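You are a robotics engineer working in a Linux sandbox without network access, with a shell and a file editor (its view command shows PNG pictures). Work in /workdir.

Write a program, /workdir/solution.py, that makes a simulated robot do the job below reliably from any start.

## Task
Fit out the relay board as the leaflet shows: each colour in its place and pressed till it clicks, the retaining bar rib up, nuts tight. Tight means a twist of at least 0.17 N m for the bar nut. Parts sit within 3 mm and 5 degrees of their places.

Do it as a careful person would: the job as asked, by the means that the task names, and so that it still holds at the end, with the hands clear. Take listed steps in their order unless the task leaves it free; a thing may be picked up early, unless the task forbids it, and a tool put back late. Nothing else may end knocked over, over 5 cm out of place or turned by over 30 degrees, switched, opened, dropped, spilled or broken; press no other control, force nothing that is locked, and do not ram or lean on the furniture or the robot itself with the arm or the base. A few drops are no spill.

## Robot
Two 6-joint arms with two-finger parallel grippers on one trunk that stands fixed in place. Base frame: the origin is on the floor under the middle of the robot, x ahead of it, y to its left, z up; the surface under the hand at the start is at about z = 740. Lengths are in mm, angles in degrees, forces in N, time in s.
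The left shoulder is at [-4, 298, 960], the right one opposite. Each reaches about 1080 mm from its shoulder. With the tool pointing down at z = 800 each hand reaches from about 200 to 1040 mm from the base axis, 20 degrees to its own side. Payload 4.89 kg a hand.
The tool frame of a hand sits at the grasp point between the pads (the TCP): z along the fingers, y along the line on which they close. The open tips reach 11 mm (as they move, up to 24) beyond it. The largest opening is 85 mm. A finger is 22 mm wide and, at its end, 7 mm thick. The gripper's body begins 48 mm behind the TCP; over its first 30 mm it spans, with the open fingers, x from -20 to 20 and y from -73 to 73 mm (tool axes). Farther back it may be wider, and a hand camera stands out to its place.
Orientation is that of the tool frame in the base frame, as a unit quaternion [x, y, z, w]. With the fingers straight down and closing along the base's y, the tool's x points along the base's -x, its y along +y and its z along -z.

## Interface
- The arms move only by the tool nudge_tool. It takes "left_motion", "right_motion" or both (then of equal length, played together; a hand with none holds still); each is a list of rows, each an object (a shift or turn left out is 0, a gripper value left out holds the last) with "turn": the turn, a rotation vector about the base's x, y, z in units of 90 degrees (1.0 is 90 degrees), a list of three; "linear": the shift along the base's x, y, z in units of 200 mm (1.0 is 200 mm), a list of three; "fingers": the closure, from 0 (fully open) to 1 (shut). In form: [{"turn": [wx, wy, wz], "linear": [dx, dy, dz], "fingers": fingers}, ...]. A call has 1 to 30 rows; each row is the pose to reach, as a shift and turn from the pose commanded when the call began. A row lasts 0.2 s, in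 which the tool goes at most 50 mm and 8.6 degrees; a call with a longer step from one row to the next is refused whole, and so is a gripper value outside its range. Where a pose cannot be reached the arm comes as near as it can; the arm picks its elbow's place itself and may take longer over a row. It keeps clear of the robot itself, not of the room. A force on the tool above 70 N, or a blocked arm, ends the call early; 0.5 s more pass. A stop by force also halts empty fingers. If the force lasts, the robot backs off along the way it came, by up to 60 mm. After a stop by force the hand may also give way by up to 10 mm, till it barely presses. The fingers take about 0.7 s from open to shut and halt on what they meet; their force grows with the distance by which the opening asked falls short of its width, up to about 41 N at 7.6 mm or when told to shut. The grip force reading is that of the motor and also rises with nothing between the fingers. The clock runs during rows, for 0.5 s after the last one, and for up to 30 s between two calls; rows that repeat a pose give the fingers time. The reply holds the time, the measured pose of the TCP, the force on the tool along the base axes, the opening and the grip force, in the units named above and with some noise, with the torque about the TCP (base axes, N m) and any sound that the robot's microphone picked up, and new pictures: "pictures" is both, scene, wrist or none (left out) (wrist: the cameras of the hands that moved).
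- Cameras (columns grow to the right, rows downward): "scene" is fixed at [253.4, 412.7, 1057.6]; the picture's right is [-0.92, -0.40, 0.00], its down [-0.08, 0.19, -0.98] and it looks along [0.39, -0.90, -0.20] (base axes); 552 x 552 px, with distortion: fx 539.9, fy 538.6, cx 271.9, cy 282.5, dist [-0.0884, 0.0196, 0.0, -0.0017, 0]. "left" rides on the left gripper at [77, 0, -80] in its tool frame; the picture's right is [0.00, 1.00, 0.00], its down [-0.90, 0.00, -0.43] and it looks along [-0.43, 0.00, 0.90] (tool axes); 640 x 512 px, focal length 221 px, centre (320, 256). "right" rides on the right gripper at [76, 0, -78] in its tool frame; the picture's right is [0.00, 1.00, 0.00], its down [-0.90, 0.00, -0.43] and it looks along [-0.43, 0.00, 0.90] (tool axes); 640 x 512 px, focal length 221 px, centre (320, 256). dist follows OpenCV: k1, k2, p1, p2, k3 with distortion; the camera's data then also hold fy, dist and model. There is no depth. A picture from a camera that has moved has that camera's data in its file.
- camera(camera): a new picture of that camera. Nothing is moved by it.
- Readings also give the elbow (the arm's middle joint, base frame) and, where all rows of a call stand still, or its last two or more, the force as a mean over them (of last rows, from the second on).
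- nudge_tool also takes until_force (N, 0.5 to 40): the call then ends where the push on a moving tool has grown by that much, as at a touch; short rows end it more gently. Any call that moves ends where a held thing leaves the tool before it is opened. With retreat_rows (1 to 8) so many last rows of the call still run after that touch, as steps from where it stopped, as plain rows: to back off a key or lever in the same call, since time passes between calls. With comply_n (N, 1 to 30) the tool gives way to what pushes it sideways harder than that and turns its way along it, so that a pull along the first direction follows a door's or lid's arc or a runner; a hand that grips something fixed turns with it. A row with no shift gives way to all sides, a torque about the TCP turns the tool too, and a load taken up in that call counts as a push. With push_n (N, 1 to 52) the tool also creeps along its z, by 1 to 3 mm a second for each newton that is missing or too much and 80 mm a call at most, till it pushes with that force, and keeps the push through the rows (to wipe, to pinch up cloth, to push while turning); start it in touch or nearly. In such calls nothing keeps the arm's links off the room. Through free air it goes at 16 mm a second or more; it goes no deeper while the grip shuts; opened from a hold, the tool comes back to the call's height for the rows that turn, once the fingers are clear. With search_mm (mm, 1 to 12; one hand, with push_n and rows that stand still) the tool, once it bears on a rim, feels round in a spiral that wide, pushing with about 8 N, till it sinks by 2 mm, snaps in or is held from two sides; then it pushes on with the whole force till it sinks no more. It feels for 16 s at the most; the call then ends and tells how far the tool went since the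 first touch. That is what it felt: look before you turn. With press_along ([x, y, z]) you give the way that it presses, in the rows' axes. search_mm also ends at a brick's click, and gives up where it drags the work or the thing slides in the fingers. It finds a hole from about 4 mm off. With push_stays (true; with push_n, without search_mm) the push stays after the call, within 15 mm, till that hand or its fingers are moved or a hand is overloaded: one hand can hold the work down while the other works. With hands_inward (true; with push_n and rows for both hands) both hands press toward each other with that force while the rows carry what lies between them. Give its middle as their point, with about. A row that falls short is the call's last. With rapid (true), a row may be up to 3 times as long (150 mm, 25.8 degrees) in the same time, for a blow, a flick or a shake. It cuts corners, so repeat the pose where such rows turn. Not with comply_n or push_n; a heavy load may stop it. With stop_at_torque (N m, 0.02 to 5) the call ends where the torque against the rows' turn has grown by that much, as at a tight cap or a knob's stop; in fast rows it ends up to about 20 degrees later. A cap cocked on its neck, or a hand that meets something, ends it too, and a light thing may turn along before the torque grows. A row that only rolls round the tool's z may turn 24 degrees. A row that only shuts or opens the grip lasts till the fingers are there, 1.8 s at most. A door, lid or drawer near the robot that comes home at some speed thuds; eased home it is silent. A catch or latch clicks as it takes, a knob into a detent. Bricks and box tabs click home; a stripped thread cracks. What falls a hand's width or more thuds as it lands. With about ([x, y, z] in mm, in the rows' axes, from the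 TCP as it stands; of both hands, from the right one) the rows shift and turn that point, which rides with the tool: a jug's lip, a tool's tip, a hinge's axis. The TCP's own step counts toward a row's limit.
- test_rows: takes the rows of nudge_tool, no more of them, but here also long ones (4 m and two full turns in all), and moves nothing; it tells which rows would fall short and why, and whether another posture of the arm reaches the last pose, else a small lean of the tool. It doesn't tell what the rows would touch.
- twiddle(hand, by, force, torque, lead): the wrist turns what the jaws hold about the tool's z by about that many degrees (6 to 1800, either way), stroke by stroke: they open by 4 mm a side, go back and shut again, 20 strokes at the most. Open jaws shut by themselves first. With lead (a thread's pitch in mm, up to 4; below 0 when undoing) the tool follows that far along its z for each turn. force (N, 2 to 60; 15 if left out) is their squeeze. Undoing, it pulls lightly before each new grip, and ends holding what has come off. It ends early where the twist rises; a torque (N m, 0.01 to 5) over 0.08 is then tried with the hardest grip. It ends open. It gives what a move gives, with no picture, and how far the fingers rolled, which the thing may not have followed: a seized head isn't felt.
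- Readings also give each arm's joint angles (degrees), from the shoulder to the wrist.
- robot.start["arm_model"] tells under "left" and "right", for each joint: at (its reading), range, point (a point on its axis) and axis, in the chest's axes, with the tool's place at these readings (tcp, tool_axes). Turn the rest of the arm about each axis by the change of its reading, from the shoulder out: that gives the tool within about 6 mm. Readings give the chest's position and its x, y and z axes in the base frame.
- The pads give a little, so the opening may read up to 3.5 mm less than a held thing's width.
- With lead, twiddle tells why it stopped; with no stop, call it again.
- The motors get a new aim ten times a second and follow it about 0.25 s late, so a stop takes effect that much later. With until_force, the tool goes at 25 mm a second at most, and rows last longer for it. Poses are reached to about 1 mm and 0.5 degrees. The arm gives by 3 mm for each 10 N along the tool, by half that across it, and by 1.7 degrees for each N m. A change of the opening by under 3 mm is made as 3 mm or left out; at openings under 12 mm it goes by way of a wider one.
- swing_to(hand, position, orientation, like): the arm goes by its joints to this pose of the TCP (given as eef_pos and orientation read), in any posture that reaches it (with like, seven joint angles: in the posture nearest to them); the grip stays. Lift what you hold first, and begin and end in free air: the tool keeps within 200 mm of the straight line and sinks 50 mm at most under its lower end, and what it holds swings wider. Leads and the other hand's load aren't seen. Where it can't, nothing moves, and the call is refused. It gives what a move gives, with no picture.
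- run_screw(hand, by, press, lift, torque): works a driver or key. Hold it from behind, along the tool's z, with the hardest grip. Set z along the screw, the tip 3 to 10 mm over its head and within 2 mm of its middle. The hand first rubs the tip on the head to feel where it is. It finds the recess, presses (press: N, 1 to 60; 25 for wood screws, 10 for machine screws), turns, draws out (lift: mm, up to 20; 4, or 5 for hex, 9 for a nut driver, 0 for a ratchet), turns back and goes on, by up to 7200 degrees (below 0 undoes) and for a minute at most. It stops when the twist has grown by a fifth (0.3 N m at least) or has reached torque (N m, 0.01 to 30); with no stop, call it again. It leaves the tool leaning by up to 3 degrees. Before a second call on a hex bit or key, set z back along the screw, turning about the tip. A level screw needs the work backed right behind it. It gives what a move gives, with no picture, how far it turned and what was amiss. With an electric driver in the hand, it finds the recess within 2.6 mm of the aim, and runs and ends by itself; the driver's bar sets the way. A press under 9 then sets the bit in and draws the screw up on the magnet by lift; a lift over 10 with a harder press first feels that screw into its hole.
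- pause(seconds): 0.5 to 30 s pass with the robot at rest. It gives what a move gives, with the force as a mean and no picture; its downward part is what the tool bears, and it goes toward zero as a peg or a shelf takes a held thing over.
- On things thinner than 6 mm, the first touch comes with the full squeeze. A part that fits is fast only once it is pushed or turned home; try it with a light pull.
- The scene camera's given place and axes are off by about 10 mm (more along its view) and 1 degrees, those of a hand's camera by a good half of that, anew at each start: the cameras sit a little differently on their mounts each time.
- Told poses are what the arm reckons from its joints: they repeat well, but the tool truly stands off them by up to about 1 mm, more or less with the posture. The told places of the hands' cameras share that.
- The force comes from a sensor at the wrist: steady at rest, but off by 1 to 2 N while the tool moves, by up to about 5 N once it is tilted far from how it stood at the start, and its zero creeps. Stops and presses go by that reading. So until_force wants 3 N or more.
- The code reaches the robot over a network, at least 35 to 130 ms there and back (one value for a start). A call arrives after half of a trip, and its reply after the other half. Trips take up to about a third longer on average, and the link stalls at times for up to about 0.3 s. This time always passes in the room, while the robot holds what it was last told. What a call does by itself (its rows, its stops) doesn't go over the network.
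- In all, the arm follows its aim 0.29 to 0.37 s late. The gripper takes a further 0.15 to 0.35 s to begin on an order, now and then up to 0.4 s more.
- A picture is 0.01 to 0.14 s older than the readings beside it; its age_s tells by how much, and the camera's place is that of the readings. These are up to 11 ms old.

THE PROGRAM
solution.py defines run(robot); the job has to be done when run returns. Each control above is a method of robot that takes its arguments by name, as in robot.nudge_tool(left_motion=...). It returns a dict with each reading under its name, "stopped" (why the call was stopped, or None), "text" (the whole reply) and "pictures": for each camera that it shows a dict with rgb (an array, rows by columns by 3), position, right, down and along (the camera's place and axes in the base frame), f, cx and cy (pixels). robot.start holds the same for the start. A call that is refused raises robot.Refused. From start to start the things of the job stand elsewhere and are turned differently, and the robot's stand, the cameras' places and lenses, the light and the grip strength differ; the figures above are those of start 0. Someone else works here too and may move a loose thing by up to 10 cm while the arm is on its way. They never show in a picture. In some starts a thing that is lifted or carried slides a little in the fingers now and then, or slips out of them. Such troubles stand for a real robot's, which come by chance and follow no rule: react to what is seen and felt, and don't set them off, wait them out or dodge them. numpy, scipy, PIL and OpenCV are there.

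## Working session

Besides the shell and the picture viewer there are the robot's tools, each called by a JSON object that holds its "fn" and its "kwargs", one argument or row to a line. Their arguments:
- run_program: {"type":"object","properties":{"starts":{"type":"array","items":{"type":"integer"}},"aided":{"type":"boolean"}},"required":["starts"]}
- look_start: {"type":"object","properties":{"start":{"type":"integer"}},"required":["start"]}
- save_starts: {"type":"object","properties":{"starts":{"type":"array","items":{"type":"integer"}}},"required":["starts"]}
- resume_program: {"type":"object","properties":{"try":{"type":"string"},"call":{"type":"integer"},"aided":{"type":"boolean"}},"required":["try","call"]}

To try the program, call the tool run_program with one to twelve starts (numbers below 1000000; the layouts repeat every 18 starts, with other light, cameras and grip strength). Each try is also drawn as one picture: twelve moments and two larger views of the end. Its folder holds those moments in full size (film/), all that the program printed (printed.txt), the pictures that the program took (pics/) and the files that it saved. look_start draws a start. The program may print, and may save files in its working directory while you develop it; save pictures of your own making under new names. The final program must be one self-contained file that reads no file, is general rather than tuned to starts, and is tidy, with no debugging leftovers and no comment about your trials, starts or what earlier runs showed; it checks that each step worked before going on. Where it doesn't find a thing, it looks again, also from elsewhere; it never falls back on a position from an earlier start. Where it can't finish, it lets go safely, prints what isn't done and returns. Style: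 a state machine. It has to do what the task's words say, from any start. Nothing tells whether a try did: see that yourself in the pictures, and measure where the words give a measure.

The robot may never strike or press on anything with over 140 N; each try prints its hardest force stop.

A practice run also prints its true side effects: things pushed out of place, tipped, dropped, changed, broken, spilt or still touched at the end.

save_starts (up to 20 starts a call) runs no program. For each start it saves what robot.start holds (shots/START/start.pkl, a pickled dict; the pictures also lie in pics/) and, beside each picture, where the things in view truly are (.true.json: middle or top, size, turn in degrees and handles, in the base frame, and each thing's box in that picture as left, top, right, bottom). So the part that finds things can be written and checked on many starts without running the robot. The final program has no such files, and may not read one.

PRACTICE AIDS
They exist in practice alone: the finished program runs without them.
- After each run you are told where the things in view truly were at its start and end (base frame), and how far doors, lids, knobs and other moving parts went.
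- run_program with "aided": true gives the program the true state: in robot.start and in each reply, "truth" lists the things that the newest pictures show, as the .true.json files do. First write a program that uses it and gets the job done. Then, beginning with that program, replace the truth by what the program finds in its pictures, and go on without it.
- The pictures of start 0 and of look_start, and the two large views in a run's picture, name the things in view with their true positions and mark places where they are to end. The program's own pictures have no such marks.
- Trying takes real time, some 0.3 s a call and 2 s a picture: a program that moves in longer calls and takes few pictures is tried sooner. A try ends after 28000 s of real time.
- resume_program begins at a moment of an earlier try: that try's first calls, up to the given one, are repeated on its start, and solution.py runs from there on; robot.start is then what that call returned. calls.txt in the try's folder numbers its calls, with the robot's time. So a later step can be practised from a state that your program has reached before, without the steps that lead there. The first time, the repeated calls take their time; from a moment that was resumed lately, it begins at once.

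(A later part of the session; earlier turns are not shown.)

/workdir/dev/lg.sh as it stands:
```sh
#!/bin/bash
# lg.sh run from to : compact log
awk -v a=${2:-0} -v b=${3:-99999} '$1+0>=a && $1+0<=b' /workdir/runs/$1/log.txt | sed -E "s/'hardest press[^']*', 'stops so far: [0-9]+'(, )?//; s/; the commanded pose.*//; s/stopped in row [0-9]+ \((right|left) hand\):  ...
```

```bash
cd /workdir; cat dev/src/40_board.py dev/src/70_bench.py
```

```text
# ------------------------------------------------------------------------------------- board
# The board's frame lies on the middle of its face, with x toward the relays and y to the left.

TABLE_LEVEL = 740.0      # as told; it is measured before anything is taken
BOARD_HEIGHT = 14.0
BOARD_HALF = (77.0, 130.0)
CIRCUIT_HALF = (70.0, 118.0)
RIM_HEIGHT, RIM_WIDTH = 6.5, 3.2
RIM_REFLECTION = 4.0     # the rims seem to reach this far into the glossy face
STUD_HEIGHT = 62.0
STUDS = [np.array([42.2, y, 0.0]) for y in (108.0, -108.0)]


@dataclass
class Socket:
    name: str
    centre: np.ndarray
    half: tuple


SOCKETS = [Socket(f'{letter}{k + 1}', np.array([x, ((count - 1) / 2 - k) * pitch, 0]), half)
           for letter, count, x, pitch, half in (('K', 4, 42.2, 48.0, (15.0, 11.9)),
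                                                 ('F', 3, -4.7, 55.0, (8.1, 13.0)),
                                                 ('X', 4, -47.4, 52.0, (8.8, 13.2)))
           for k in range(count)]


def guess_board(views, middle, span, level, cell, ruled_out=()):
    """The likeliest pose of the board, and how well its green face matches there."""
    steps = np.arange(-span, span + 1, cell)
    points = np.stack(np.meshgrid(middle[0] + steps, middle[1] + steps, [level]), -1)[:, :, 0]
    total, seen = 0.0, 0.0
    for view in views:
        pixels = view.project(points)
        red, green, blue = np.moveaxis(sample(view.rgb, pixels), -1, 0)
        weight = sample(view.free, pixels) * (green > 30) / length(points - view.eye) ** 4
        total, seen = total + weight * (green - (red + blue) / 2) / (green + 10), seen + weight
    greenness = total / np.maximum(seen, 1e-20)
    greenness[seen == 0] = np.median(greenness[seen > 0])
    greenness = np.clip(greenness, -0.05, 0.5).astype(np.float32)
    half = int(160 / cell)
    best = np.full(greenness.shape, -1.0)
    best_angle = np.zeros(greenness.shape)
    for angle in np.arange(-180.0, 180.0, cell):
        pattern = np.full((2 * half + 1,) * 2, 0.13, np.float32)
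        layers = [(rectangle(*BOARD_HALF), 0.0), (rectangle(*CIRCUIT_HALF), 0.35)]
        for socket in SOCKETS:
            layers += [(rectangle(*socket.half) + socket.centre, 0.0),
                       (rectangle(*np.subtract(socket.half, 4.5)) + socket.centre, 0.3)]
        for outline, value in layers:
            fill_hull(pattern, place(turn(Z, angle), outline)[:, :2] / cell + half, value)
        padded = np.pad(greenness, half, constant_values=np.median(greenness))
        match = cv2.matchTemplate(padded, cv2.GaussianBlur(pattern, (0, 0), 1.0),
                                  cv2.TM_CCOEFF_NORMED)
        best_angle[match > best] = angle
        best = np.maximum(best, match)
    for spot in ruled_out:
        best[length(points - spot) < 100] = -1
    index = np.unravel_index(best.argmax(), best.shape)
    return shift(*points[index]) @ turn(Z, best_angle[index]), best[index]


def match_socket(view, board, socket, reach):
    """The pixel of an empty socket's middle, and how well the picture matches there."""
    pose, fine = board @ shift(*socket.centre), 6
    inner = np.subtract(socket.half, RIM_WIDTH)
    rings = [place(pose, rectangle(*half, z)) for half in (socket.half, inner)
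             for z in (-RIM_REFLECTION, RIM_HEIGHT)]
    pixels = view.project(np.array(rings))
    low = np.floor(pixels.min((0, 1))).astype(int) - 3
    size = np.ceil(pixels.max((0, 1))).astype(int) + 4 - low
    window = (slice(low[1] - reach, low[1] + size[1] + reach),
              slice(low[0] - reach, low[0] + size[0] + reach))
    if (low < reach).any() or (low + size + reach > view.free.shape[::-1]).any() \
            or view.free[window].min() < 1:
        return None, 0.0
    outer_foot, outer_top, inner_foot, inner_top = (pixels - low + 0.5) * fine - 0.5
    pattern = np.ones(size[::-1] * fine, np.float32)
    for first, second, shade in ((outer_foot, outer_top, 0.0), (inner_foot, inner_top, 0.0),
                                 (outer_top, inner_top, 0.4)):
        for k in range(4):
            fill_hull(pattern, np.array([first[k - 1], first[k], second[k], second[k - 1]]), shade)
    pattern = cv2.GaussianBlur(cv2.resize(pattern, size, interpolation=cv2.INTER_AREA), (0, 0), 1.2)
    match = cv2.matchTemplate(np.float32(view.pixels[window][..., 1]), pattern, cv2.TM_CCOEFF_NORMED)
    row, column = np.unravel_index(match.argmax(), match.shape)
    if not (0 < row < 2 * reach and 0 < column < 2 * reach):
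        return None, 0.0
    peak = [at + 0.5 * (before - after) / (before - 2 * top + after) for at, (before, top, after)
            in ((column, match[row, column - 1:column + 2]), (row, match[row - 1:row + 2, column]))]
    return view.project(origin(pose) + Z * RIM_HEIGHT / 2) + peak - reach, match.max()


def socket_sightings(view, board, reach):
    """The empty sockets that a view shows well: their middles on the board, and their pixels."""
    matches = [(socket, *match_socket(view, board, socket, reach)) for socket in SOCKETS]
    good = [(socket.centre + Z * RIM_HEIGHT / 2, pixel) for socket, pixel, quality in matches
            if quality > 0.6]
    return np.reshape([g[0] for g in good], (-1, 3)), np.reshape([g[1] for g in good], (-1, 2))


def board_in_view(view, board, reach=7):
    """The board's pose as one view has it, and on how many sockets that rests."""
    for reach in (reach, 3):
        points, pixels = socket_sightings(view, board, reach)
        if len(points) < 4:
            return board, 0

        def moved(change, start=board):
            return start @ shift(*change[:3]) @ turn(Z, change[3])

        fit = least_squares(lambda c: (view.project(place(moved(c), points)) - pixels).ravel(),
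                            np.zeros(4), loss='cauchy', f_scale=0.7)
        board = moved(fit.x)
    return board, int((length(fit.fun.reshape(-1, 2)) < 1.5).sum())


def calibrate(views, boards, mount, level=None):
    """The camera's mount and the board's pose that agree best with all views of the sockets,
    and with the board's level if that has been felt."""
    board, start = boards[0], mount
    for _ in range(3):
        sightings = [socket_sightings(view, own, 3) for view, own in zip(views, boards)]

        def moved(change, mount=mount, board=board):
            return (mount @ shift(*change[:3]) @ spin(change[3:6]),
                    board @ shift(*change[6:9]) @ turn(Z, change[9]))

        def errors(change):
            seat, pose = moved(change)
            misses = [(view.project(place(pose, points), view.tool @ seat) - pixels).ravel()
                      for view, (points, pixels) in zip(views, sightings)]
            felt = np.full(30, 0.0 if level is None else origin(pose)[2] - level)
            return np.concatenate(misses + [(origin(seat) - origin(start)) / 40, felt])

        fit = least_squares(errors, np.zeros(10), loss='soft_l1', f_scale=0.4)
        mount, board = moved(fit.x)
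        for view in views:
            view.set_mount(mount)
        boards = [board] * len(views)
    return mount, board


# ------------------------------------------------------------------------------------- bench

@dataclass(eq=False)
class Part:
    kind: Kind
    colour: str
    pose: np.ndarray
    flat: bool = False       # it is known to rest flat on the table
    fitted: bool = False
    views: list = field(default_factory=list)     # close views of it as it lies now

    def __str__(self):
        return f'{self.colour} {self.kind.name}'

    @property
    def middle(self):
        return self.kind.middle(self.pose)

    def offset(self, pose):
        """How far the part's corners are from those of a pose."""
        corners = self.kind.shape.corners
        return length(place(pose, corners) - place(self.pose, corners)).max()


def blind_space(board):
    """The room that can be counted on round the board before the table is mapped."""
    behind = np.arange(MAP_SIZE[0]) + MAP_LOW[0] - 165
    heights = np.clip(behind * LEAFLET_SLOPE, 70, UNSEEN).astype(np.int16)
    return Space(board @ shift(z=-BOARD_HEIGHT), np.tile(heights[:, None], MAP_SIZE[1]), (-435, 5000))


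class Bench:
    """What is known of the board, the table and the parts, and the moves that rely on it."""

    def __init__(self, arm, board):
        self.arm, self.board = arm, board
        self.palette = self.map = self.held = None
        self.parts = []
        self.clutter = np.zeros(MAP_SIZE, bool)      # where things stand that are no parts

    @property
    def table(self):
        return self.board @ shift(z=-BOARD_HEIGHT)

    @property
    def level(self):
        return origin(self.table)[2]

    @property
    def resting(self):
        return [part for part in self.parts if part is not self.held]

    @property
    def loose(self):
        return [part for part in self.resting if not part.fitted]

    # the map

    def outline(self, part, margin):
        return footprint(place(invert(self.table) @ part.pose, part.kind.shape.corners), margin)

    def around(self, spot, radius):
        return footprint(place(invert(self.table), spot + circle(radius)))

    def known_heights(self, without=None):
        """The heights of the board and of the parts."""
        heights = np.zeros(MAP_SIZE, np.int16)
        paint(heights, BOARD_SHAPE, shift(z=BOARD_HEIGHT))
        for part in self.resting:
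            if part is not without:
                paint(heights, part.kind.shape, invert(self.table) @ part.pose)
        return heights

    def other_heights(self):
        """The heights of everything else, less the slivers that known things hide from view."""
        covered = footprint(rectangle(*BOARD_HALF), 3)
        for part in self.resting:
            covered |= self.outline(part, 3)
        heights = np.minimum(self.map.heights, self.map.ceiling) * ~covered
        fringe = cv2.dilate(covered.astype(np.uint8), disc(12)) > 0
        return np.where(fringe, cv2.morphologyEx(heights, cv2.MORPH_OPEN, disc(4)),
                        cv2.morphologyEx(heights, cv2.MORPH_OPEN, disc(2)))

    def space(self, without=None):
        """The room for the arm, perhaps as if one part were not there."""
        if self.map is None:
            return blind_space(self.board)
        heights = np.maximum(self.other_heights(), self.known_heights(without))
        return Space(self.table, heights, self.map.walls, self.map.open_top)

    def ground(self):
        """What a fallen part may lie on: the table, the board and the fitted parts."""
        heights = np.zeros(MAP_SIZE, np.int16)
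        paint(heights, SLAB, shift(z=BOARD_HEIGHT))
        for part in self.parts:
            if part.fitted:
                paint(heights, part.kind.shape, invert(self.table) @ part.pose)
        return Space(self.table, cv2.erode(heights, disc(2)), self.map.walls)

    def planner(self, part):
        return Planner(self.arm, self.space(part), part.kind)

    def draw_map(self, views):
        self.palette = Palette(views, self.board)
        self.map = TableMap(self.table)
        self.notice(*views)
        self.map.find_bounds()

    def notice(self, *views):
        """Take views into the map."""
        known = self.known_heights()
        for view in views:
            view.palette = self.palette
            if self.map is not None and self.held is None:
                self.map.update(view, known)

    # the parts

    def missing(self):
        """How many parts of each kind and colour are not accounted for."""
        return (collections.Counter((step.kind, step.colour) for step in leaflet())
                - collections.Counter((part.kind, part.colour) for part in self.parts))

    def vacant(self, where):
        """Those cells of the map in which a missing part could lie."""
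        where = where & self.map.open_top & ~self.clutter
        for part in self.loose:
            where &= ~self.outline(part, 1)
        return where

    def enrol(self, part, where):
        """Take a part into the list if it lies in those cells of the map."""
        if (self.around(part.middle, 1) & where).any():
            self.parts.append(part)

    def take_stock(self, views):
        """Find the bar, and the parts that rest flat on the table."""
        where = ~footprint(rectangle(*BOARD_HALF))
        self.retrieve(views, BAR, 'metal', self.map.open_top, 0.0)
        for (kind, colour), count in self.missing().items():
            vacant = self.vacant(where)
            for pose in [] if kind is BAR else find_flat(views, self.table, kind, colour, vacant, count):
                self.enrol(Part(kind, colour, pose, flat=True), vacant)
        if not self.missing():
            self.clutter = cv2.dilate(self.other_heights(), disc(3)) > 0

    def retrieve(self, views, kind, colour, where, doubt):
        """Look through views for a part, however it lies, and tell whether it was found."""
        if not views:
            return False
        count, ground = len(self.parts), self.ground()
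        self.screen(views, colour)
        if kind is BAR:
            where = self.map.open_top
            pose, rating = find_bar(views, ground, where)
        else:
            where = self.vacant(where)
            pose, rating = find_stray(views, ground, kind, colour, where)
        if rating > kind.rating - doubt:
            self.enrol(Part(kind, colour, pose), where)
        return len(self.parts) > count

    def screen(self, views, colour, subject=None):
        """Let views know which fitted parts stand in the way, or have the colour that is sought."""
        for view in views:
            view.hide_behind([(part.kind.shape, part.pose, part.colour == colour)
                              for part in self.parts if part.fitted and part is not subject])
        return views

    def forget(self, part):
        """Strike off a part that is not where it was; its place counts as taken till seen bare."""
        if part is self.held:
            self.held = None
        else:
            paint(self.map.heights, part.kind.shape, invert(self.table) @ part.pose)
        self.parts.remove(part)

    def pick_up(self, part):
        near = self.outline(part, 12)
        self.map.heights[near] = self.other_heights()[near]
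        self.held = part

    def put_down(self, pose):
        part, self.held = self.held, None
        part.pose, part.flat, part.views = pose, False, []

    # moves

    def go(self, pose, opening=None, load=None, look=True):
        """Go to a pose by a free way, and look from there."""
        openings = {round(self.arm.opening), round(opening or self.arm.opening)}
        way = route(self.arm, self.space(), self.arm.pose, pose, openings, load)
        if way is None:
            raise Trouble('there is no free way')
        view = self.arm.follow(way, opening, look)
        if look:
            self.notice(view)
        return view

    def look_at(self, target, distance, yaw=0.0, pitch=0.0):
        """A view of a place, from about the given side of the board, as a list of one or none."""
        arm, space = self.arm, self.space()
        poses, distances, yaws, pitches, rolls = viewpoints(
            arm, target, distance + np.array([0, 50, 110]), np.arange(-180.0, 180, 15),
            pitch + np.array([0, 10, 20, 30, 45]), (0, 15, -15, 30, -30))
        costs = (abs(pitches - pitch) + abs(rolls) + abs(wrap(yaws - yaw - heading(self.board))) / 4
                 + (distances - distance) / 2)
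        for k in admitted(costs, lambda some: space.admits(arm, poses[some], FULL_OPENING, 12), 6):
            if route(arm, space, arm.pose, poses[k], {round(arm.opening), FULL_OPENING}) is not None:
                return [self.go(poses[k], FULL_OPENING)]
        return []

    def look_round(self, target, distance):
        """Views of a place from three sides."""
        return [view for yaw, pitch in ((0, 0), (75, 15), (-75, 15))
                for view in self.look_at(target, distance, yaw, pitch)]

    def look_over(self, yaw=0.0):
        """Views of the table all round the board."""
        spots = ((-130, 0), (-130, 250), (10, 270), (140, 250), (150, 0), (140, -250), (10, -270),
                 (-130, -250))
        return [view for x, y in spots for view in self.look_at(
            origin(self.table @ shift(x, y)), 280, yaw, 10 * (x > 100))]
```

```bash
cd /workdir; cat dev/src/60_plan.py dev/src/65_grips.py
```

```text
# ---------------------------------------------------------------------------------- planning

SLACK = 2.0


class Space:
    """Heights over the table and the walls round it: tells where the hand and the arm fit."""

    def __init__(self, table, heights, walls, open_top=None):
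        self.table, self.heights, self.walls, self.open_top = table, heights, walls, open_top
        self.level = origin(table)[2]
        self.grown = {}

    def cells(self, points):
        """Points in the table's frame, and the cells under them."""
        local = place(invert(self.table), points)
        cells = np.clip(np.round(local[..., :2] - MAP_LOW).astype(int), 0, MAP_SIZE - 1)
        return local, (cells[..., 0], cells[..., 1])

    def room(self, points):
        """How far sets of points keep from other things, and from the edges of the open top."""
        cells = self.cells(points)[1]
        return [cv2.distanceTransform(free.astype(np.uint8), cv2.DIST_L2, 5)[cells].min(-1)
                for free in (self.heights <= 3, self.open_top)]

    def clearance(self, points):
        """How far sets of points keep above things; less than zero where they reach into them."""
        local, cells = self.cells(points)
        return (local[..., 2] - self.heights[cells]).min(-1)

    def levels_near(self, spot):
        """The levels of the faces near a spot, from the lowest up."""
        heights = self.heights[self.cells(spot + circle(8))[1]]
        return self.level + np.unique([heights.min(), heights.max()])

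    def heights_within(self, radius):
        """The greatest height within a radius of each cell."""
        if radius not in self.grown:
            grown = self.heights
            for _ in range(int(radius // 5)):
                grown = cv2.dilate(grown, disc(5))
            self.grown[radius] = cv2.dilate(grown, disc(radius % 5))
        return self.grown[radius]

    def holds(self, points, radius, headroom):
        """Whether all points of a set (the last axis but one) keep their distance."""
        local, cells = self.cells(points)
        above = local[..., 2] > self.heights_within(radius)[cells] + headroom
        inside = (local[..., 1] > self.walls[0] + radius) & (local[..., 1] < self.walls[1] - radius)
        return (above & inside).all(-1)

    def admits(self, arm, poses, opening, margin, load=None, slack=0.0):
        """Which tool poses the arm can take, with a margin round the fingers and their load."""
        if len(poses) == 0:
            return np.zeros(0, bool)
        fingers, body = hand_points(round(opening))
        headroom = 1.4 if margin < 8 else margin
        _, good, links = arm.solve(poses, slack)
        good[good] = self.holds(links[good], 50 - slack, 58 - slack)
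        tests = [(body, margin + 4, min(margin + 3, 10)), (fingers, margin, headroom)]
        for points, radius, above in tests + ([] if load is None else [(load, margin, headroom)]):
            for stride in (13, 1):
                for some in np.array_split(np.flatnonzero(good), len(good) // 300 + 1):
                    good[some] = self.holds(place(poses[some], points[::stride]), radius, above)
        return good


def route(arm, space, start, goal, openings, load=None):
    """Rows for a free way between two poses: up, across as low as will do, and down."""
    def raised(pose, height):
        return shift(z=max(space.level + height - origin(pose)[2], 0)) @ pose

    def across(first, second):
        poses = arm.trace(first, second, 12, 5)
        carried = [hand_points(round(opening))[0][::13] for opening in openings]
        lowest = place(poses, np.vstack(carried + ([] if load is None else [load[::5]])))[..., 2].min()
        ends = np.minimum(*[length((origin(poses) - origin(end))[:, :2]) for end in (start, goal)]) < 30
        return lowest > space.level + PILLAR.size[2] + 3 and all(
            space.admits(arm, some, opening, margin, load, SLACK).all()
            for opening in openings for some, margin in ((poses[ends], 1), (poses[~ends], 12)))

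    def rows(*keys):
        keys = [start, *keys, goal]
        legs = [arm.trace(a, b, 45 if 0 < k < len(keys) - 2 else 28)
                for k, (a, b) in enumerate(zip(keys, keys[1:])) if not np.allclose(a, b)]
        return np.concatenate(legs) if legs else goal[None]

    heights = (75, 85, 95, 105, 115, 125, 140, 170, 210, 270)
    for via_hub in (False, True):
        for height in heights:
            first, last = raised(start, height), raised(goal, height)
            upright = np.concatenate([arm.trace(start, first, 10), arm.trace(last, goal, 10)])
            _, good, links = arm.solve(upright, SLACK)
            if not good.all() or not space.holds(links + Z * 200, 42, 0).all():
                continue
            if not via_hub and across(first, last):
                return rows(first, last)
            for pull in (0.8, 0.6) if via_hub else ():
                middle = arm.blend(first, last, [0.5])[0]
                hub = upright_near(arm, middle, pull, space.level + height)
                if across(first, hub) and across(hub, last):
                    return rows(first, hub, last)
    return None


def upright_near(arm, pose, pull, height):
    """A pose with the tool straight down, drawn in from a given pose toward the arm's middle."""
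    out = origin(pose) - arm.shoulder
    ahead = unit(unit(out * [1, 1, 0]) + (1 - pull) * 2 * X)
    spot = arm.shoulder + ahead * max(pull * length(out[:2]), 450)
    roll = -arm.side * arm.solve(pose)[0][5]
    bearing = math.degrees(math.atan2(ahead[1], ahead[0]) - math.asin(
        arm.offset / length((spot - arm.shoulder)[:2])))
    return shift(spot[0], spot[1], height) @ turn(Z, bearing + roll) @ DOWN


def viewpoints(arm, target, *ranges):
    """Tool poses that show a target in the free part of the picture, with the distance, yaw, pitch
    and roll of each."""
    distance, yaw, pitch, roll = grid(*ranges)
    tools = turn(Z, yaw) @ turn(X, roll) @ turn(Y, -pitch) @ DOWN
    spots = origin(arm.mount) + distance[:, None] * unit(np.array([-0.2, 0.0, 1.0]))
    return shift(*target) @ tools @ shift(*-spots.T), distance, yaw, pitch, roll


# ------------------------------------------------------------------------------------- grips
# A grip is the pose of the tool in the frame of the part that it holds.

HOVER = 48.0             # how far above a grip the hand stops to look
ROOMY, NARROW, TIGHT = (8.0, 3.0), (5.0, 2.0), (3.0, 1.0)    # gap to each pad, and margin round it
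IN_SOCKET = (4.0, 1.5)


@dataclass
class Grips:
    poses: np.ndarray
    widths: np.ndarray       # between the pads
    tips: np.ndarray         # the corners of the fingertips
    costs: np.ndarray


def faces_of(kind):
    """The pairs of faces by which a part can be held: a frame between them, with y along the
    line on which the fingers close, the faces' half extents along its x and z, and their gap."""
    x, y, top = kind.size
    body, half = shift(z=(kind.grip_from + top) / 2), (top - kind.grip_from) / 2
    if kind.round:
        return [(body @ turn(Z, angle), 4.0, half, y) for angle in range(0, 360, 15)]
    if kind is BAR:
        return [(shift(along) @ body @ turn(Z, angle), 11.0, half, y)
                for along in range(-45, 46, 15) for angle in (0, 180)]
    return ([(body @ turn(Z, angle), x / 2, half, y) for angle in (0, 180)]
            + [(body @ turn(Z, angle), y / 2, half, x) for angle in (90, 270)]
            + [(shift(z=top / 2) @ turn(X, angle), x / 2 - 2, y / 2 - 2, top + 0.5)
               for angle in (90, 270)])


@functools.cache
def grips_of(kind):
    """Every grip in which enough of the pads bears on a part."""
    groups = []
    tilt, aside, depth = grid(np.arange(0.0, 360, 5), np.arange(-9.0, 10, 3), np.arange(-12, 22, 1.0))
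    tips = turn(Y, tilt) @ shift(aside, 0, depth)
    for face, half_x, half_z, width in faces_of(kind):
        x, z = grid(*[(np.arange(8) - 3.5) / 4 * min(half, 22) for half in (half_x, half_z)])
        on_pad = place(invert(tips), np.c_[x, 0 * x, z])
        covered = ((abs(on_pad[..., 0]) < 11) & (on_pad[..., 2] < 0)).mean(1)
        area = 4 * min(half_x, 22) * min(half_z, 22)
        bearing = np.minimum(covered * area / min(area, 330), 1)
        corners = place(face @ tips, rectangle(11, width / 2 + 7.5))
        good = bearing > 0.28
        if kind is BAR:
            good &= (corners[..., 2].min(1) > PLATE_THICKNESS + 1) & (abs(tilt - 180) <= 30)
        costs = (25 * (1 - bearing) ** 2 + 0.25 * abs(aside) + 0.1 * abs(origin(face)[0])
                 + 4 * (width > kind.size[1] + 1))
        groups.append((face @ tips[good] @ shift(z=-tip_reach(width)), np.full(good.sum(), width),
                       corners[good], costs[good]))
    return Grips(*map(np.concatenate, zip(*groups)))


def fitting_grips(kind):
    """The grips, straight from above, in which a part is fitted."""
    return kind.turns @ shift(z=kind.tips + tip_reach(kind.size[1])) @ DOWN


def turning_grips(kind):
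    """Grips in which a part that lies on its side is easily stood up."""
    tip = shift(7.5 - kind.size[0] / 2, 0, kind.size[2] / 2 + 1)
    return (tip @ turn(Y, -120) @ shift(z=-tip_reach(kind.size[1])))[None]


def lean(poses):
    """How far tools are from pointing straight down."""
    return np.degrees(np.arccos(np.clip(-poses[..., 2, 2], -1, 1)))


def effort(arm, poses, start):
    """A cost for going to poses from a given one, and for straining the arm there."""
    joints, good, _ = arm.solve(poses)
    travel = abs(joints - arm.solve(start)[0]) @ [0.03, 0.03, 0.03, 0.02, 0.02, 0.012]
    spare = np.minimum(joints - arm.limits[:, 0], arm.limits[:, 1] - joints)
    return np.where(good, travel + 5 * ramp(spare, 18, 0).sum(-1), np.inf)


def admitted(costs, admits, limit=1):
    """The indices of the cheapest few candidates that pass a test."""
    order, passed = np.argsort(costs)[:np.isfinite(costs).sum()], []
    for start in range(0, len(order), 150):
        some = order[start:start + 150]
        passed += list(some[admits(some)])
        if len(passed) >= limit:
            break
    return passed[:limit]


def hover(tools, height=HOVER):
    """Poses above those of a grip; the way down keeps the part between the fingers."""
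    across = tools[..., :3, 1]
    up = unit(Z - across * across[..., 2:])
    return shift(*np.moveaxis(height * up, -1, 0)) @ tools


@dataclass
class Plan:
    """How to take a part, and where to put it: in its place, or on the table for another grip."""
    grip: np.ndarray
    width: float
    room: tuple
    rest: np.ndarray         # how the part is to stand on the table, if it goes there
    target: np.ndarray
    final: bool

    @property
    def opening(self):
        return self.width + 2 * self.room[0]


class Planner:
    """Finds grips for one part, and spots to put it down, among everything else."""

    def __init__(self, arm, space, kind):
        self.arm, self.space, self.kind = arm, space, kind

    def takes(self, tools, width, room):
        """Which tool poses leave room to come down open, to shut and to look from above."""
        opening, margin = width + 2 * room[0], room[1]
        good = self.space.admits(self.arm, tools, opening, margin)
        good[good] = self.space.admits(self.arm, tools[good], width, margin)
        for rise in (0, 35):
            good[good] = self.space.admits(self.arm, shift(z=rise) @ hover(tools[good]), opening, margin)
        return good

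    def plan(self, pose, goal, rooms):
        """The shortest way on for a part; without a goal it is only moved aside."""
        rests = [rest for rest, _ in self.kind.rests[:1 if self.kind is BAR else None]]
        if pose[2, 2] < -0.5 and len(rests) > 2:
            rests[1] = shift(z=3) @ self.kind.standing(turn(Y, -100))    # let go so, it settles on its side
        ways = [functools.partial(self.by_way_of_table, pose, rest) for rest in rests]
        if goal is not None:
            ways.insert(0, functools.partial(self.direct, pose, goal))
        return next(filter(None, (way(room) for way in ways for room in rooms)), None)

    def direct(self, pose, goal, room):
        grips, width = fitting_grips(self.kind), self.kind.size[1]
        tools = pose @ grips
        costs = effort(self.arm, tools, self.arm.pose)
        costs[lean(tools) > (9 if self.kind is BAR else 3)] = np.inf
        for k in admitted(costs, lambda some: self.takes(tools[some], width, room), 3):
            target = self.fitting_pose(goal, grips[k], tools[k])
            if target is not None:
                return Plan(grips[k], width, room, self.kind.rests[0][0], target, True)
        return None

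    def fitting_pose(self, goal, grip, start):
        """Of the like poses of a part in its place, the one that suits a grip best."""
        targets = goal @ self.kind.turns
        tools = targets @ grip
        costs = effort(self.arm, tools, start)
        if self.kind is NUT:
            costs += abs(self.arm.solve(tools)[0][:, 5]) / 10
        for room in ((IN_SOCKET[0], 7.0), (IN_SOCKET[0], 4.0), IN_SOCKET):
            for k in admitted(costs, lambda some: self.takes(tools[some], self.kind.size[1], room)):
                return targets[k]
        return None

    def by_way_of_table(self, pose, rest, room):
        grips = grips_of(self.kind)
        body = np.vstack([np.vstack(solid) for solid in body_solids(0) + [camera_solid()]])
        leans, able = [], abs((rest @ grips.poses)[:, 2, 1]) < 0.1
        for over_table in (shift(z=-self.space.level) @ pose, rest):
            tools = over_table @ grips.poses
            leans.append(lean(tools))
            able &= ((place(over_table, grips.tips)[..., 2].min(1) > 2.2) & (leans[-1] < 72)
                     & ((tools[:, 2, :3] @ body.T).min(1) + tools[:, 2, 3] > 6.5))
        poses, widths, tools = grips.poses[able], grips.widths[able], pose @ grips.poses[able]
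        costs = (grips.costs[able] + ((np.array(leans)[:, able] / 30) ** 2).sum(0)
                 + effort(self.arm, tools, self.arm.pose))

        def takes(some):
            good = np.zeros(len(some), bool)
            for width in np.unique(widths[some]):
                same = widths[some] == width
                good[same] = self.takes(tools[some[same]], width, room)
            return good

        for _ in range(8):
            best = admitted(costs, takes)
            if not best:
                return None
            grip, width = poses[best[0]], widths[best[0]]
            target = self.spot(rest, grip, width, pose @ grip)
            if target is not None:
                return Plan(grip, width, room, rest, target, False)
            alike = abs(poses[:, :3, :3] - grip[:3, :3]).max((1, 2)) < 0.01
            costs[alike | (costs < costs[best[0]])] = np.inf
        return None

    def spot(self, rest, grip, width, start):
        """A pose on bare table for a held part, from which it can be taken on."""
        kind, space = self.kind, self.space
        next_grips = (fitting_grips(kind)[::4 if kind.round else 1] if rest[2, 2] > 0.9
                      else turning_grips(kind) if rest[2, 0] > 0.9 else [grip])
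        x, y, yaw = grid(np.arange(-200.0, 180, 20), np.arange(-400.0, 400, 20), np.arange(0.0, 360, 15))
        poses = space.table @ shift(x, y) @ turn(Z, yaw) @ rest
        room, inland = space.room(place(poses, kind.shape.probes if kind is BAR else kind.shape.corners))
        poses, room, inland = (some[(room > 12) & (inland > 32)] for some in (poses, room, inland))
        costs = (effort(self.arm, poses @ grip, start) + 12 * ramp(room, 42, 12) + 10 * ramp(inland, 120, 32)
                 + np.min([effort(self.arm, poses @ g, start) for g in next_grips], 0)
                 + length(origin(poses) - origin(start)) / 50
                 + length(origin(poses) - origin(space.table)) / 120)

        def takes(some):
            good = self.takes(poses[some] @ grip, width, ROOMY)
            good[good] = np.any([self.takes(poses[some[good]] @ g, kind.size[1], ROOMY)
                                 for g in next_grips], 0)
            return good

        best = admitted(costs, takes)
        return poses[best[0]] if best else None
```

```bash
cd /workdir; cat dev/rv.py dev/log.py; ls runs/026_start212 | head -20; dev/lg.sh 026_start212 1 40 | cut -c1-220
```

```text
from data import *
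import types
def views(run):
    out=[]
    with open(f'/workdir/runs/{run}/views.pkl','rb') as f:
        while True:
            try: out.append(pickle.load(f))
            except EOFError: return out
def mkview(r,mount=None):
    pic=dict(r['picture'],rgb=cv2.imdecode(r['png'],1)[...,::-1])
    v=View(pic,r['tool'],r['mount'] if mount is None else mount,r['opening'])
    if r['white'] is not None:
        v.palette=Palette.__new__(Palette); v.palette.white=r['white']
    return v
def mkarm(s,hand='right'):
    return Arm(types.SimpleNamespace(start=pickle.load(open(f'/workdir/shots/{s%18}/start.pkl','rb'))),hand)
KINDS={k.name:k for k in (RELAY,FUSE,TERMINAL,PILLAR,NUT,BAR)}


# ---- development logging
import pickle, time, traceback
np.set_printoptions(precision=1, suppress=True, linewidth=200)
LOG = open('log.txt', 'w')
SHOTS = []
CLOCK = [0.0]
STATE, JOB, TRUTH = [''], [None], {}
def log(*a):
    print(f'{CLOCK[0]:7.1f}', *a, file=LOG, flush=True)
_read = Arm.read
def read(self, reply):
    r = _read(self, reply)
    CLOCK[0] = reply.get('clock', 0)
    extra = [l[:200] for l in reply.get('text', '').split('\n') if l and not l.startswith(('left', 'right', 'chest', 'clock', 'pictures', 'truth'))]
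    if reply is not self.robot.start: Arm.calls = getattr(Arm, 'calls', 0) + 1
    extra = [l for l in extra if not l.startswith(('hardest', 'stops so'))]
    if 'strokes' in reply: extra.append(repr(reply.get('fingers rolled')))
    job = JOB[0]
    where = origin(self.pose)
    if job and job.plan and STATE[0] not in ('take', 'approach', 'map_table'):
        where = f'{STATE[0]} off {(origin(job.held_pose) - origin(job.plan.target))} turn {length(turn_between(job.held_pose, job.plan.target)):.1f}'
    if extra and reply is not self.robot.start: log('      .', where, 'op', self.opening, extra)
    return r
Arm.read = read
_view = Arm.view
def view(self):
    v = _view(self)
    ok, jpg = cv2.imencode('.png', np.asarray(self.reply['pictures'][self.hand]['rgb'])[..., ::-1])
    pic = {k: w for k, w in self.reply['pictures'][self.hand].items() if k != 'rgb'}
    v.number = len(SHOTS); SHOTS.append(0)
    job = JOB[0]; b = job and job.bench
    TRUTH['now'] = self.reply.get('truth') or []
    with open('views.pkl', 'ab') as f:
        pickle.dump(dict(n=v.number, png=jpg, picture=pic, tool=v.tool, opening=v.opening, mount=self.mount, state=STATE[0], clock=CLOCK[0], truth=self.reply.get('truth'),
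            part=job and job.part and (job.part.kind.name, job.part.colour, job.part.pose), plan=job and job.plan and dict(vars(job.plan)),
            parts=b and [(p.kind.name, p.colour, p.pose, p.flat, p.fitted, p is b.held) for p in b.parts], step=job and job.todo and (job.step.kind.name, job.step.colour),
            board=b and b.board, white=b and b.palette and b.palette.white), f)
    return v
Arm.view = view
def true_err(kind, colour, pose):
    key = {'bar': 'retaining', 'nut': 'bar nut', 'pillar': 'pillar'}.get(kind.name, f'{colour} {kind.name}')
    ts = [t for t in TRUTH.get('now', []) if key in t['name'] and 'centre' in t]
    if not ts or pose is None: return ''
    mid = kind.middle(pose); t = min(ts, key=lambda t: length(mid - t['centre']))
    return f"err {mid - t['centre']}"
def true_tilt(part):
    ts = [t for t in TRUTH.get('now', []) if 'centre' in t]
    t = ts and min(ts, key=lambda t: length(part.middle - t['centre']))
    return f"TILT {part} {t['tilt']} {t['foot_top_z']}" if t else ''
_refine = refine
def refine(views, kind, colour, pose, spread, axes=np.eye(4), *a, **k):
    p, r = _refine(views, kind, colour, pose, spread, axes, *a, **k)
    if STATE[0] in ('approach', 'carry', 'check'):
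        log(f'   refine {STATE[0]} {kind.name} v{views[0].number} {r:.2f} shift', (kind.middle(p) - kind.middle(pose)) @ axes[:3, :3], 'turn', turn_between(pose, p) @ axes[:3, :3], true_err(kind, colour, p))
    return p, r
def spy(name):
    fn = globals()[name]
    def f(*a):
        p, r = fn(*a)
        if STATE[0] in ('search', 'study'):
            kind, colour = (BAR, 'metal') if 'bar' in name else (a[2], a[3]) if 'stray' in name else (a[1], a[2])
            if p is not None and not (STATE[0] == 'search' and name.startswith('fit')): log(f'   {name} {colour} {kind.name} v{a[0][0].number} {r:.2f} at', place(invert(JOB[0].bench.table), kind.middle(p)[None])[0], f'z-row {p[2, :3].round(2).tolist()}', true_err(kind, colour, p))
        return p, r
    globals()[name] = f
for _n in ('find_stray', 'find_bar', 'fit_bar', 'fit_flat', 'fit_freely'): spy(_n)
def wrap_state(name):
    fn = getattr(Job, name)
    @functools.wraps(fn)
    def state(self, *a):
        JOB[0] = self; STATE[0] = name; t0 = time.process_time()
        try:
            nxt = fn(self, *a)
        except Exception as e:
            log(name, 'RAISED', repr(e)[:100], 'call', getattr(Arm, 'calls', 0))
            if not isinstance(e, (Trouble, self.robot.Refused)): log(traceback.format_exc())
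            if name == 'make_room' and self.bench.map:
                b = self.bench
                pickle.dump(dict(map=vars(b.map), board=b.board, hand=self.arm.hand, mount=self.arm.mount, pose=self.arm.pose, clutter=b.clutter, parts=[(p.kind.name, p.colour, p.pose, p.flat, p.fitted, p is self.part) for p in b.parts]), open('stuck.pkl', 'wb'))
            raise
        info = ''
        if name in ('choose', 'make_room', 'put_aside') and self.plan and self.part and nxt in (self.approach, self.carry):
            p = self.plan; T = invert(self.bench.table)
            info = f'{self.part} at {place(T, self.part.middle[None])[0].round()} up {self.part.pose[2,2]:.1f} w{p.width:.0f} gap{p.room[0]:.0f} lean {lean(self.part.pose @ p.grip):.0f}>{lean(p.target @ p.grip):.0f} ' + ('FINAL' if p.final else f'to {origin(T @ p.target)[:2].round()} up {p.target[2,2]:.0f}')
        elif name == 'map_table':
            info = f'board {origin(self.bench.board)} {heading(self.bench.board):.2f} mount {origin(self.arm.mount)} parts {len(self.bench.parts)}'
        elif name == 'study': info = f'flat {self.part.flat}'
        elif name == 'check': info = true_tilt(self.part)
        elif name == 'set_down': info = f'flat {self.part.flat}'
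        elif self.arm: info = f'{origin(self.arm.pose)} op {self.arm.opening}'
        log(name, info, f'[{time.process_time() - t0:.1f}s #{getattr(Arm, "calls", 0)}]')
        return nxt
    setattr(Job, name, state)
for _n, _f in list(vars(Job).items()):
    if callable(_f) and _f.__doc__ and _n not in ('feel_table', 'run', 'let_go', 'adopt', 'above_target', 'lower_to_entry'): wrap_state(_n)
_print = print
def print(*a, **k):
    if 'file' in k: return _print(*a, **k)
    log('PRINT', *a)
    if str(a[0]).startswith('not done') and not TRUTH.get('said'): _print(f'{CLOCK[0]:.0f}', str(' '.join(map(str, a)))[:90]); TRUTH['said'] = 1
calls.txt
film
film.png
log.txt
pics
printed.txt
solution.py
views.pkl
 3.8 park_other_arm [585.5 -557.6 1071.2] op 85.3 #1
 6.5 confirm_board [655.8 -365.3 928.4] op 85.3 #2
 30.5 calibrate_camera [612.2 -345.2 872.4] op 85.3 #8
```

```bash
cd /workdir; cat dev/src/50_parts.py dev/src/52_fit.py; cat dev/data.py
```

```text
# ------------------------------------------------------------------------------------- parts
# A part's frame lies on the middle of its underside as it is fitted: z up, and y across its
# wide side.

def prism(outline, low, high):
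    return outline + Z * low, outline + Z * high


class Shape:
    """Convex solids, each either in the part's own colour or in some other."""

    def __init__(self, own, other=()):
        self.solids = list(own) + list(other)
        self.own = np.arange(len(self.solids)) < len(own)
        self.corners = np.vstack([np.vstack(solid) for solid in self.solids])
        self.middle = (self.corners.min(0) + self.corners.max(0)) / 2
        self.radius = length(self.corners - self.middle).max()
        self.planes, edges = [], []
        for low, high in self.solids:
            outward = unit(np.cross(np.roll(low, -1, 0) - low, Z))
            self.planes.append((np.vstack([outward, -Z, Z]),
                                np.r_[dot(outward, low), -low[0, 2], high[0, 2]]))
            for k in range(len(low)):
                for a, b, faces in ((low[k - 1], low[k], (outward[k - 1], -Z)),
                                    (high[k - 1], high[k], (outward[k - 1], Z)),
                                    (low[k], high[k], (outward[k - 1], outward[k]))):
                    count = round(length(b - a) / max(2.0, self.radius / 30))
                    edges += [(a + (b - a) * (n + 0.5) / count, unit(b - a), *faces)
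                              for n in range(count)]
        self.edges = np.array(edges)
        self.surface = np.vstack([skin(*solid, 3.0) for solid in self.solids])
        self.probes = np.vstack([self.corners, self.surface[::len(self.surface) // 60]])

    def cast(self, eye, points):
        """Where the rays from an eye through points first meet the shape (1 is at the point),
        and which solid they meet."""
        depths = []
        for normals, offsets in self.planes:
            rate = (points - eye) @ normals.T + 1e-9
            reach = (offsets - normals @ eye) / rate
            enter = np.where(rate < 0, reach, -np.inf).max(1)
            depths.append(np.where(enter < np.where(rate > 0, reach, np.inf).min(1), enter, np.inf))
        return np.min(depths, 0), np.argmin(depths, 0)

    def visible_edges(self, eye):
        """Points on the outline and on the sharp edges that an eye sees, and their directions."""
        points, along, first, second = np.moveaxis(self.edges, 1, 0)
        facing = np.array([dot(eye - points, first), dot(eye - points, second)]) > 0
        drawn = (facing[0] != facing[1]) | facing.all(0) & (dot(first, second) < 0.5)
        drawn[drawn] = self.cast(eye, points[drawn])[0] > 1 - 0.4 / length(eye - self.middle)
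        return points[drawn], along[drawn]


@dataclass(eq=False)
class Kind:
    name: str
    shape: Shape
    size: tuple          # width along x and y of what the fingers hold, and the height of its top
    grip_from: float     # the height at which that begins
    tips: float          # the height of the fingertips on it while it is fitted
    rating: float        # what a true sighting of it is rated at the least
    round: bool = False
    reversible: bool = False

    def middle(self, pose):
        return place(pose, self.shape.middle[None])[..., 0, :]

    def rests(self):
        """The poses in which it can rest on a level face, with its middle over the origin, and
        for each the turn after which it looks the same."""
        ways = [(X, 0, 180), (Y, -90, 360), (X, 90, 360), (X, 180, 180)]
        if self.round:
            ways = [(X, 0, 0), (Y, -90, 180)] if self.reversible else [(X, 0, 0), ways[1], (X, 180, 0)]
        return [(self.standing(turn(axis, angle)), period) for axis, angle, period in ways]

    def standing(self, attitude):
        """Its pose in an attitude, with its middle over the origin and its lowest corner level with that."""
        pose = attitude @ shift(*-self.shape.middle)
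        return shift(z=-place(pose, self.shape.corners)[:, 2].min()) @ pose

    def turns(self):
        """The turns about its own z after which it looks the same."""
        return turn(Z, np.arange(0.0, 360, 15 if self.round else 180))

    def readings(self, pose):
        """The poses that a sighting may stand for: either end of a reversible part is a top."""
        if not self.reversible:
            return [pose]
        ways = [pose, pose @ shift(z=self.size[2]) @ turn(X, 180)]
        return sorted((way for way in ways if way[2, 2] > -0.6), key=lambda way: -way[2, 2])


def block(width, depth, low, high):
    return prism(rectangle(width / 2, depth / 2), low, high)


def hole(diameter, depth, x=0.0):
    return prism(circle(diameter / 2, sides=8) + X * x, -0.05, depth + 0.05)


PLATE_THICKNESS = 5.0
RELAY = Kind('relay', Shape([block(21, 28, 7, 40.5)], [block(17, 23.5, 0, 7)]),
             size=(21.0, 28.0, 40.5), grip_from=7.0, tips=19.0, rating=1.08)
FUSE = Kind('fuse', Shape([block(13, 25, 7, 26.5)], [block(9.5, 20, 0, 7)]),
            size=(13.0, 25.0, 26.5), grip_from=7.0, tips=12.0, rating=1.0)
TERMINAL = Kind('terminal', Shape([block(16, 23, 7, 23.5), block(11, 20, 0, 7)],
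                                  [block(11.1, 15, 1, 6), block(3.4, 19, 23, 23.55)]),
                size=(16.0, 23.0, 23.5), grip_from=7.0, tips=11.0, rating=0.85)
PILLAR = Kind('pillar', Shape([prism(circle(8), 0, 45)], [hole(6.6, 45)]),
              size=(16.0, 16.0, 45.0), grip_from=0.0, tips=24.0, rating=0.95, round=True, reversible=True)
NUT = Kind('nut', Shape([prism(circle(12.2), 5, 16), prism(circle(8), 0, 5)], [hole(5.4, 16)]),
           size=(24.4, 24.4, 16.0), grip_from=5.0, tips=3.0, rating=0.8, round=True)
BAR = Kind('bar', Shape([block(240, 24, 0, PLATE_THICKNESS), block(140, 14, PLATE_THICKNESS, 14)],
                        [hole(8, PLATE_THICKNESS, x) for x in (-108, 108)]),
           size=(140.0, 14.0, 14.0), grip_from=PLATE_THICKNESS, tips=6.5, rating=0.85)
SLAB = Shape([prism(rectangle(*BOARD_HALF), -BOARD_HEIGHT, 0)])
BOARD_SHAPE = Shape(SLAB.solids
                    + [prism(rectangle(*s.half) + s.centre, 0, RIM_HEIGHT) for s in SOCKETS]
                    + [prism(circle(3.5, sides=8) + stud, 0, STUD_HEIGHT) for stud in STUDS])


@dataclass(eq=False)
class Step:
    """A part that the leaflet asks for, and its place on the board."""
    name: str
    kind: Kind
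    colour: str
    place: np.ndarray
    entry: float         # how far above its place it first meets the board

    def __str__(self):
        return f'{self.colour} {self.kind.name} {self.name}'


def leaflet():
    """The leaflet's steps, in their order."""
    plugs = ([(RELAY, colour) for colour in ('orange', 'blue', 'blue', 'orange')]
             + [(FUSE, colour) for colour in ('red', 'yellow', 'brown')]
             + [(TERMINAL, colour) for colour in ('green', 'green', 'grey', 'green')])
    steps = [Step('in ' + socket.name, kind, colour,
                  shift(*socket.centre) @ turn(Z, 90 * (kind is RELAY)), RIM_HEIGHT)
             for socket, (kind, colour) in zip(SOCKETS, plugs)]
    studs = list(zip(('on the left stud', 'on the right stud'), STUDS))
    steps += [Step(name, PILLAR, 'white', shift(*stud), STUD_HEIGHT) for name, stud in studs]
    level = PILLAR.size[2]
    steps += [Step('on the pillars', BAR, 'metal', shift(STUDS[0][0], 0, level) @ turn(Z, 90),
                   STUD_HEIGHT - level)]
    level += PLATE_THICKNESS
    return steps + [Step(name, NUT, 'black', shift(*stud + Z * level), STUD_HEIGHT - level)
                    for name, stud in studs]


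# ---------------------------------------------------------------------- finding parts in views

class Match:
    """Rates poses of a part against one view, by edges and by colours.  What is visible is
    worked out once, so the poses must be near the one that is given."""

    # What the part's colour, and any colour but the table's, count for: round the part, on its
    # other solids and on its own.
    COLOUR_WEIGHTS = np.array([[-1.0, -0.4], [-0.5, 1.0], [1.0, 0.0]])

    def __init__(self, view, kind, colour, pose):
        self.view, self.maps, self.tones = view, view.part_maps(colour), view.tones()
        shape = kind.shape
        eye = place(invert(pose), view.eye[None])[0]
        points, along = shape.visible_edges(eye)
        seen = view.sees(place(pose, points))
        self.edges = points[seen]
        run = (view.project(place(pose, self.edges + along[seen]))
               - view.project(place(pose, self.edges)))
        self.across = 0.8 * unit(run)[:, ::-1] * [1, -1]
        self.edge_weights = length(run) / max(length(run).sum(), 1e-9)

        ahead = unit(shape.middle - eye)
        first = unit(np.cross(ahead, np.eye(3)[abs(ahead).argmin()] if kind is not BAR else X))
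        axes = np.array([first, np.cross(ahead, first)])
        flat = (shape.corners - eye) @ axes.T * (
            length(shape.middle - eye) / ((shape.corners - eye) @ ahead))[:, None]
        steps = [np.arange(low - 5, high + 5, 2.2) for low, high in zip(flat.min(0), flat.max(0))]
        points = shape.middle + np.stack(grid(*steps), -1) @ axes
        depth, solid = shape.cast(eye, points)
        hit = np.isfinite(depth)
        points[hit] = eye + (points[hit] - eye) * depth[hit, None]
        near = ndimage.binary_dilation(hit.reshape(len(steps[0]), -1), iterations=2).ravel()
        seen = near & view.sees(place(pose, points))
        self.share = (hit & seen).sum() / hit.sum()
        self.points = points[seen]
        role = (1 * hit + (hit & shape.own[solid]))[seen]
        self.weights = self.COLOUR_WEIGHTS[role].ravel() / max((role > 0).sum(), 1)

    def edge_strength(self, poses):
        pixels = self.view.project(place(poses, self.edges))
        step = length(sample(self.tones, pixels + self.across) - sample(self.tones, pixels - self.across))
        return step / (step + 0.1) @ self.edge_weights

    def colour_fit(self, poses):
        values = sample(self.maps, self.view.project(place(poses, self.points)))
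        return values.reshape(poses.shape[:-2] + (-1,)) @ self.weights

    def __call__(self, poses):
        return self.edge_strength(poses) + 0.7 * self.colour_fit(poses)


def rate(matches, poses):
    """The mean rating of poses over several views, each by how much of the part it shows."""
    return sum(match.share * match(poses) for match in matches) / max(
        sum(match.share for match in matches), 0.3)


def refine(views, kind, colour, pose, spread, axes=np.eye(4), rounds=9, ground=None):
    """Search round a pose for the best one that rests on the ground, if that is given.  The
    spread tells how far to shift along the given axes and to turn about them."""
    random = np.random.default_rng(0)
    free = np.flatnonzero(spread)
    pivot = shift(*kind.middle(pose) - origin(axes)) @ axes
    count = 30 + 25 * len(free)

    def moved(values):
        change = np.zeros(values.shape[:-1] + (6,))
        change[..., free] = values
        return pivot @ shift(*change.T[:3]) @ spin(change[..., 3:]) @ invert(pivot) @ pose

    def merit(poses):
        gap = 0.0 if ground is None else ground.clearance(place(poses, kind.shape.probes))
        return rate(matches, poses) - 0.1 * np.maximum(-gap, 0) - 0.3 * ramp(gap, 8, 28)

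    mean, cover = np.zeros(len(free)), np.diag(np.square(spread)[free]).astype(float)
    for step in range(rounds):
        if step % 3 == 0:
            matches = [Match(view, kind, colour, moved(mean)) for view in views]
        values = np.vstack([mean, random.multivariate_normal(mean, cover, count)])
        best = values[np.argsort(-merit(moved(values)))[:count // 7]]
        cover = 0.25 * cover + 0.75 * (best - mean).T @ (best - mean) / len(best)
        mean = best.mean(0)
    return moved(mean), float(merit(moved(mean)))


def best_fit(fits):
    return max(fits, key=lambda fit: fit[1], default=(None, 0.0))


def flat_guesses(views, kind, colour, spot):
    """Poses of a part that rests flat near a spot, the best rated first."""
    x, y = grid(*[np.arange(-6.0, 7, 2)] * 2)
    guesses = []
    for rest, period in kind.rests:
        for yaw in np.arange(0, max(period, 1), 15):
            pose = shift(*spot) @ turn(Z, yaw) @ rest
            ratings = rate([Match(view, kind, colour, pose) for view in views], shift(x, y) @ pose)
            best = ratings.argmax()
            guesses.append((shift(x[best], y[best]) @ pose, ratings[best]))
    return [pose for pose, _ in sorted(guesses, key=lambda guess: -guess[1])]


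def refine_flat(views, kind, colour, pose, distance, angle, rounds=9):
    """Refine the pose of a part that rests flat."""
    turning = 0 if kind.round and abs(pose[2, 2]) > 0.9 else angle
    return refine(views, kind, colour, pose, (distance, distance, 0, 0, 0, turning), rounds=rounds)


def refine_freely(views, kind, colour, pose, distance, angle, ground, rounds=9):
    """Refine the pose of a part that may lie at any slant."""
    angles = (angle, angle / 6, angle / 6) if kind is BAR else (angle, angle, angle * (not kind.round))
    return refine(views, kind, colour, pose, (distance,) * 3 + angles, pose, rounds, ground)


def fit_flat(views, kind, colour, spot):
    """The best pose of a part that rests flat near a spot, and its rating."""
    pose, _ = best_fit(refine_flat(views[:2], kind, colour, guess, 1.5, 6, 4)
                       for guess in flat_guesses(views[:2], kind, colour, spot)[:5])
    return refine_flat(views, kind, colour, pose, 0.8, 2, 6)


def fit_freely(views, kind, colour, spot, ground):
    """The best pose of a part that lies anyhow on the ground near a spot, and its rating."""
    guesses = [guess for level in ground.levels_near(spot)
               for guess in flat_guesses(views[:3], kind, colour, np.r_[spot[:2], level])[:6]]
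    pose, _ = best_fit(refine_freely(views[:3], kind, colour, guess, 3, 13, ground) for guess in guesses)
    return refine_freely(views, kind, colour, pose, 1, 4, ground)
import sys, glob, pickle, time; sys.path.insert(0,'/workdir/dev')
from core import *
from PIL import Image
np.set_printoptions(precision=2,suppress=True,linewidth=170)
def load(s):
    f=sorted(glob.glob(f'/workdir/data/{s}.pkl'))[-1]
    d=pickle.load(open(f,'rb'))
    d['views']=[]
    for sh in d['shots']:
        v=View(sh['picture'],sh['tool'],d['mount'],sh['opening']); v.tag=sh['tag']; d['views'].append(v)
    return d
def show(ims,cols,out='/tmp/m.png',gamma=1.0,scale=1):
    ims=[cv2.resize(np.clip(255*(np.clip(np.asarray(i,'f4'),0,255)/255)**gamma,0,255).astype('u1'),None,fx=scale,fy=scale,interpolation=cv2.INTER_CUBIC if scale>1 else cv2.INTER_AREA) for i in ims]
    h=max(i.shape[0] for i in ims);w=max(i.shape[1] for i in ims)
    W=Image.new('RGB',(w*cols,h*((len(ims)+cols-1)//cols)))
    for k,i in enumerate(ims): W.paste(Image.fromarray(i),((k%cols)*w,(k//cols)*h))
    W.save(out)
def loadp(s,dz=0):
    d=load(s); p=Palette([v for v in d['views'] if v.tag=='board'],d['board']); d['palette']=p
    for v in d['views']: v.palette=p
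    return d
def kind_of(name):
    w=name.split()
    if name=='retaining bar': return BAR,'metal'
    if name=='bar nut': return NUT,'black'
    if name=='pillar': return PILLAR,'white'
    return {'relay':RELAY,'fuse':FUSE,'terminal':TERMINAL}[w[1]],w[0]
def overlay(v,kind,pose,r=34,S=4):
    c=v.project(place(pose,kind.shape.middle[None]))[0]; lo=np.round(c).astype(int)-r
    im=cv2.resize(np.pad(v.rgb,((400,400),(400,400),(0,0)))[lo[1]+400:lo[1]+400+2*r,lo[0]+400:lo[0]+400+2*r],None,fx=S,fy=S,interpolation=cv2.INTER_CUBIC)
    pts,_=kind.shape.visible_edges(place(invert(pose),v.eye[None])[0])
    for q in (v.project(place(pose,pts))-lo+0.5)*S-0.5: cv2.circle(im,tuple(np.round(q).astype(int).tolist()),1,(255,0,255),-1)
    return im
def best_views(views,c,n=3,maxd=330):
    c=np.asarray(c,float)
    ring=c+circle(22,sides=6)
    vs=[v for v in views if v.sees(ring).all() and length(v.eye-c)<maxd]
    vs.sort(key=lambda v:length(v.eye-c)*(1+length(v.eye[:2]-c[:2])/300))
    return vs[:n]
```

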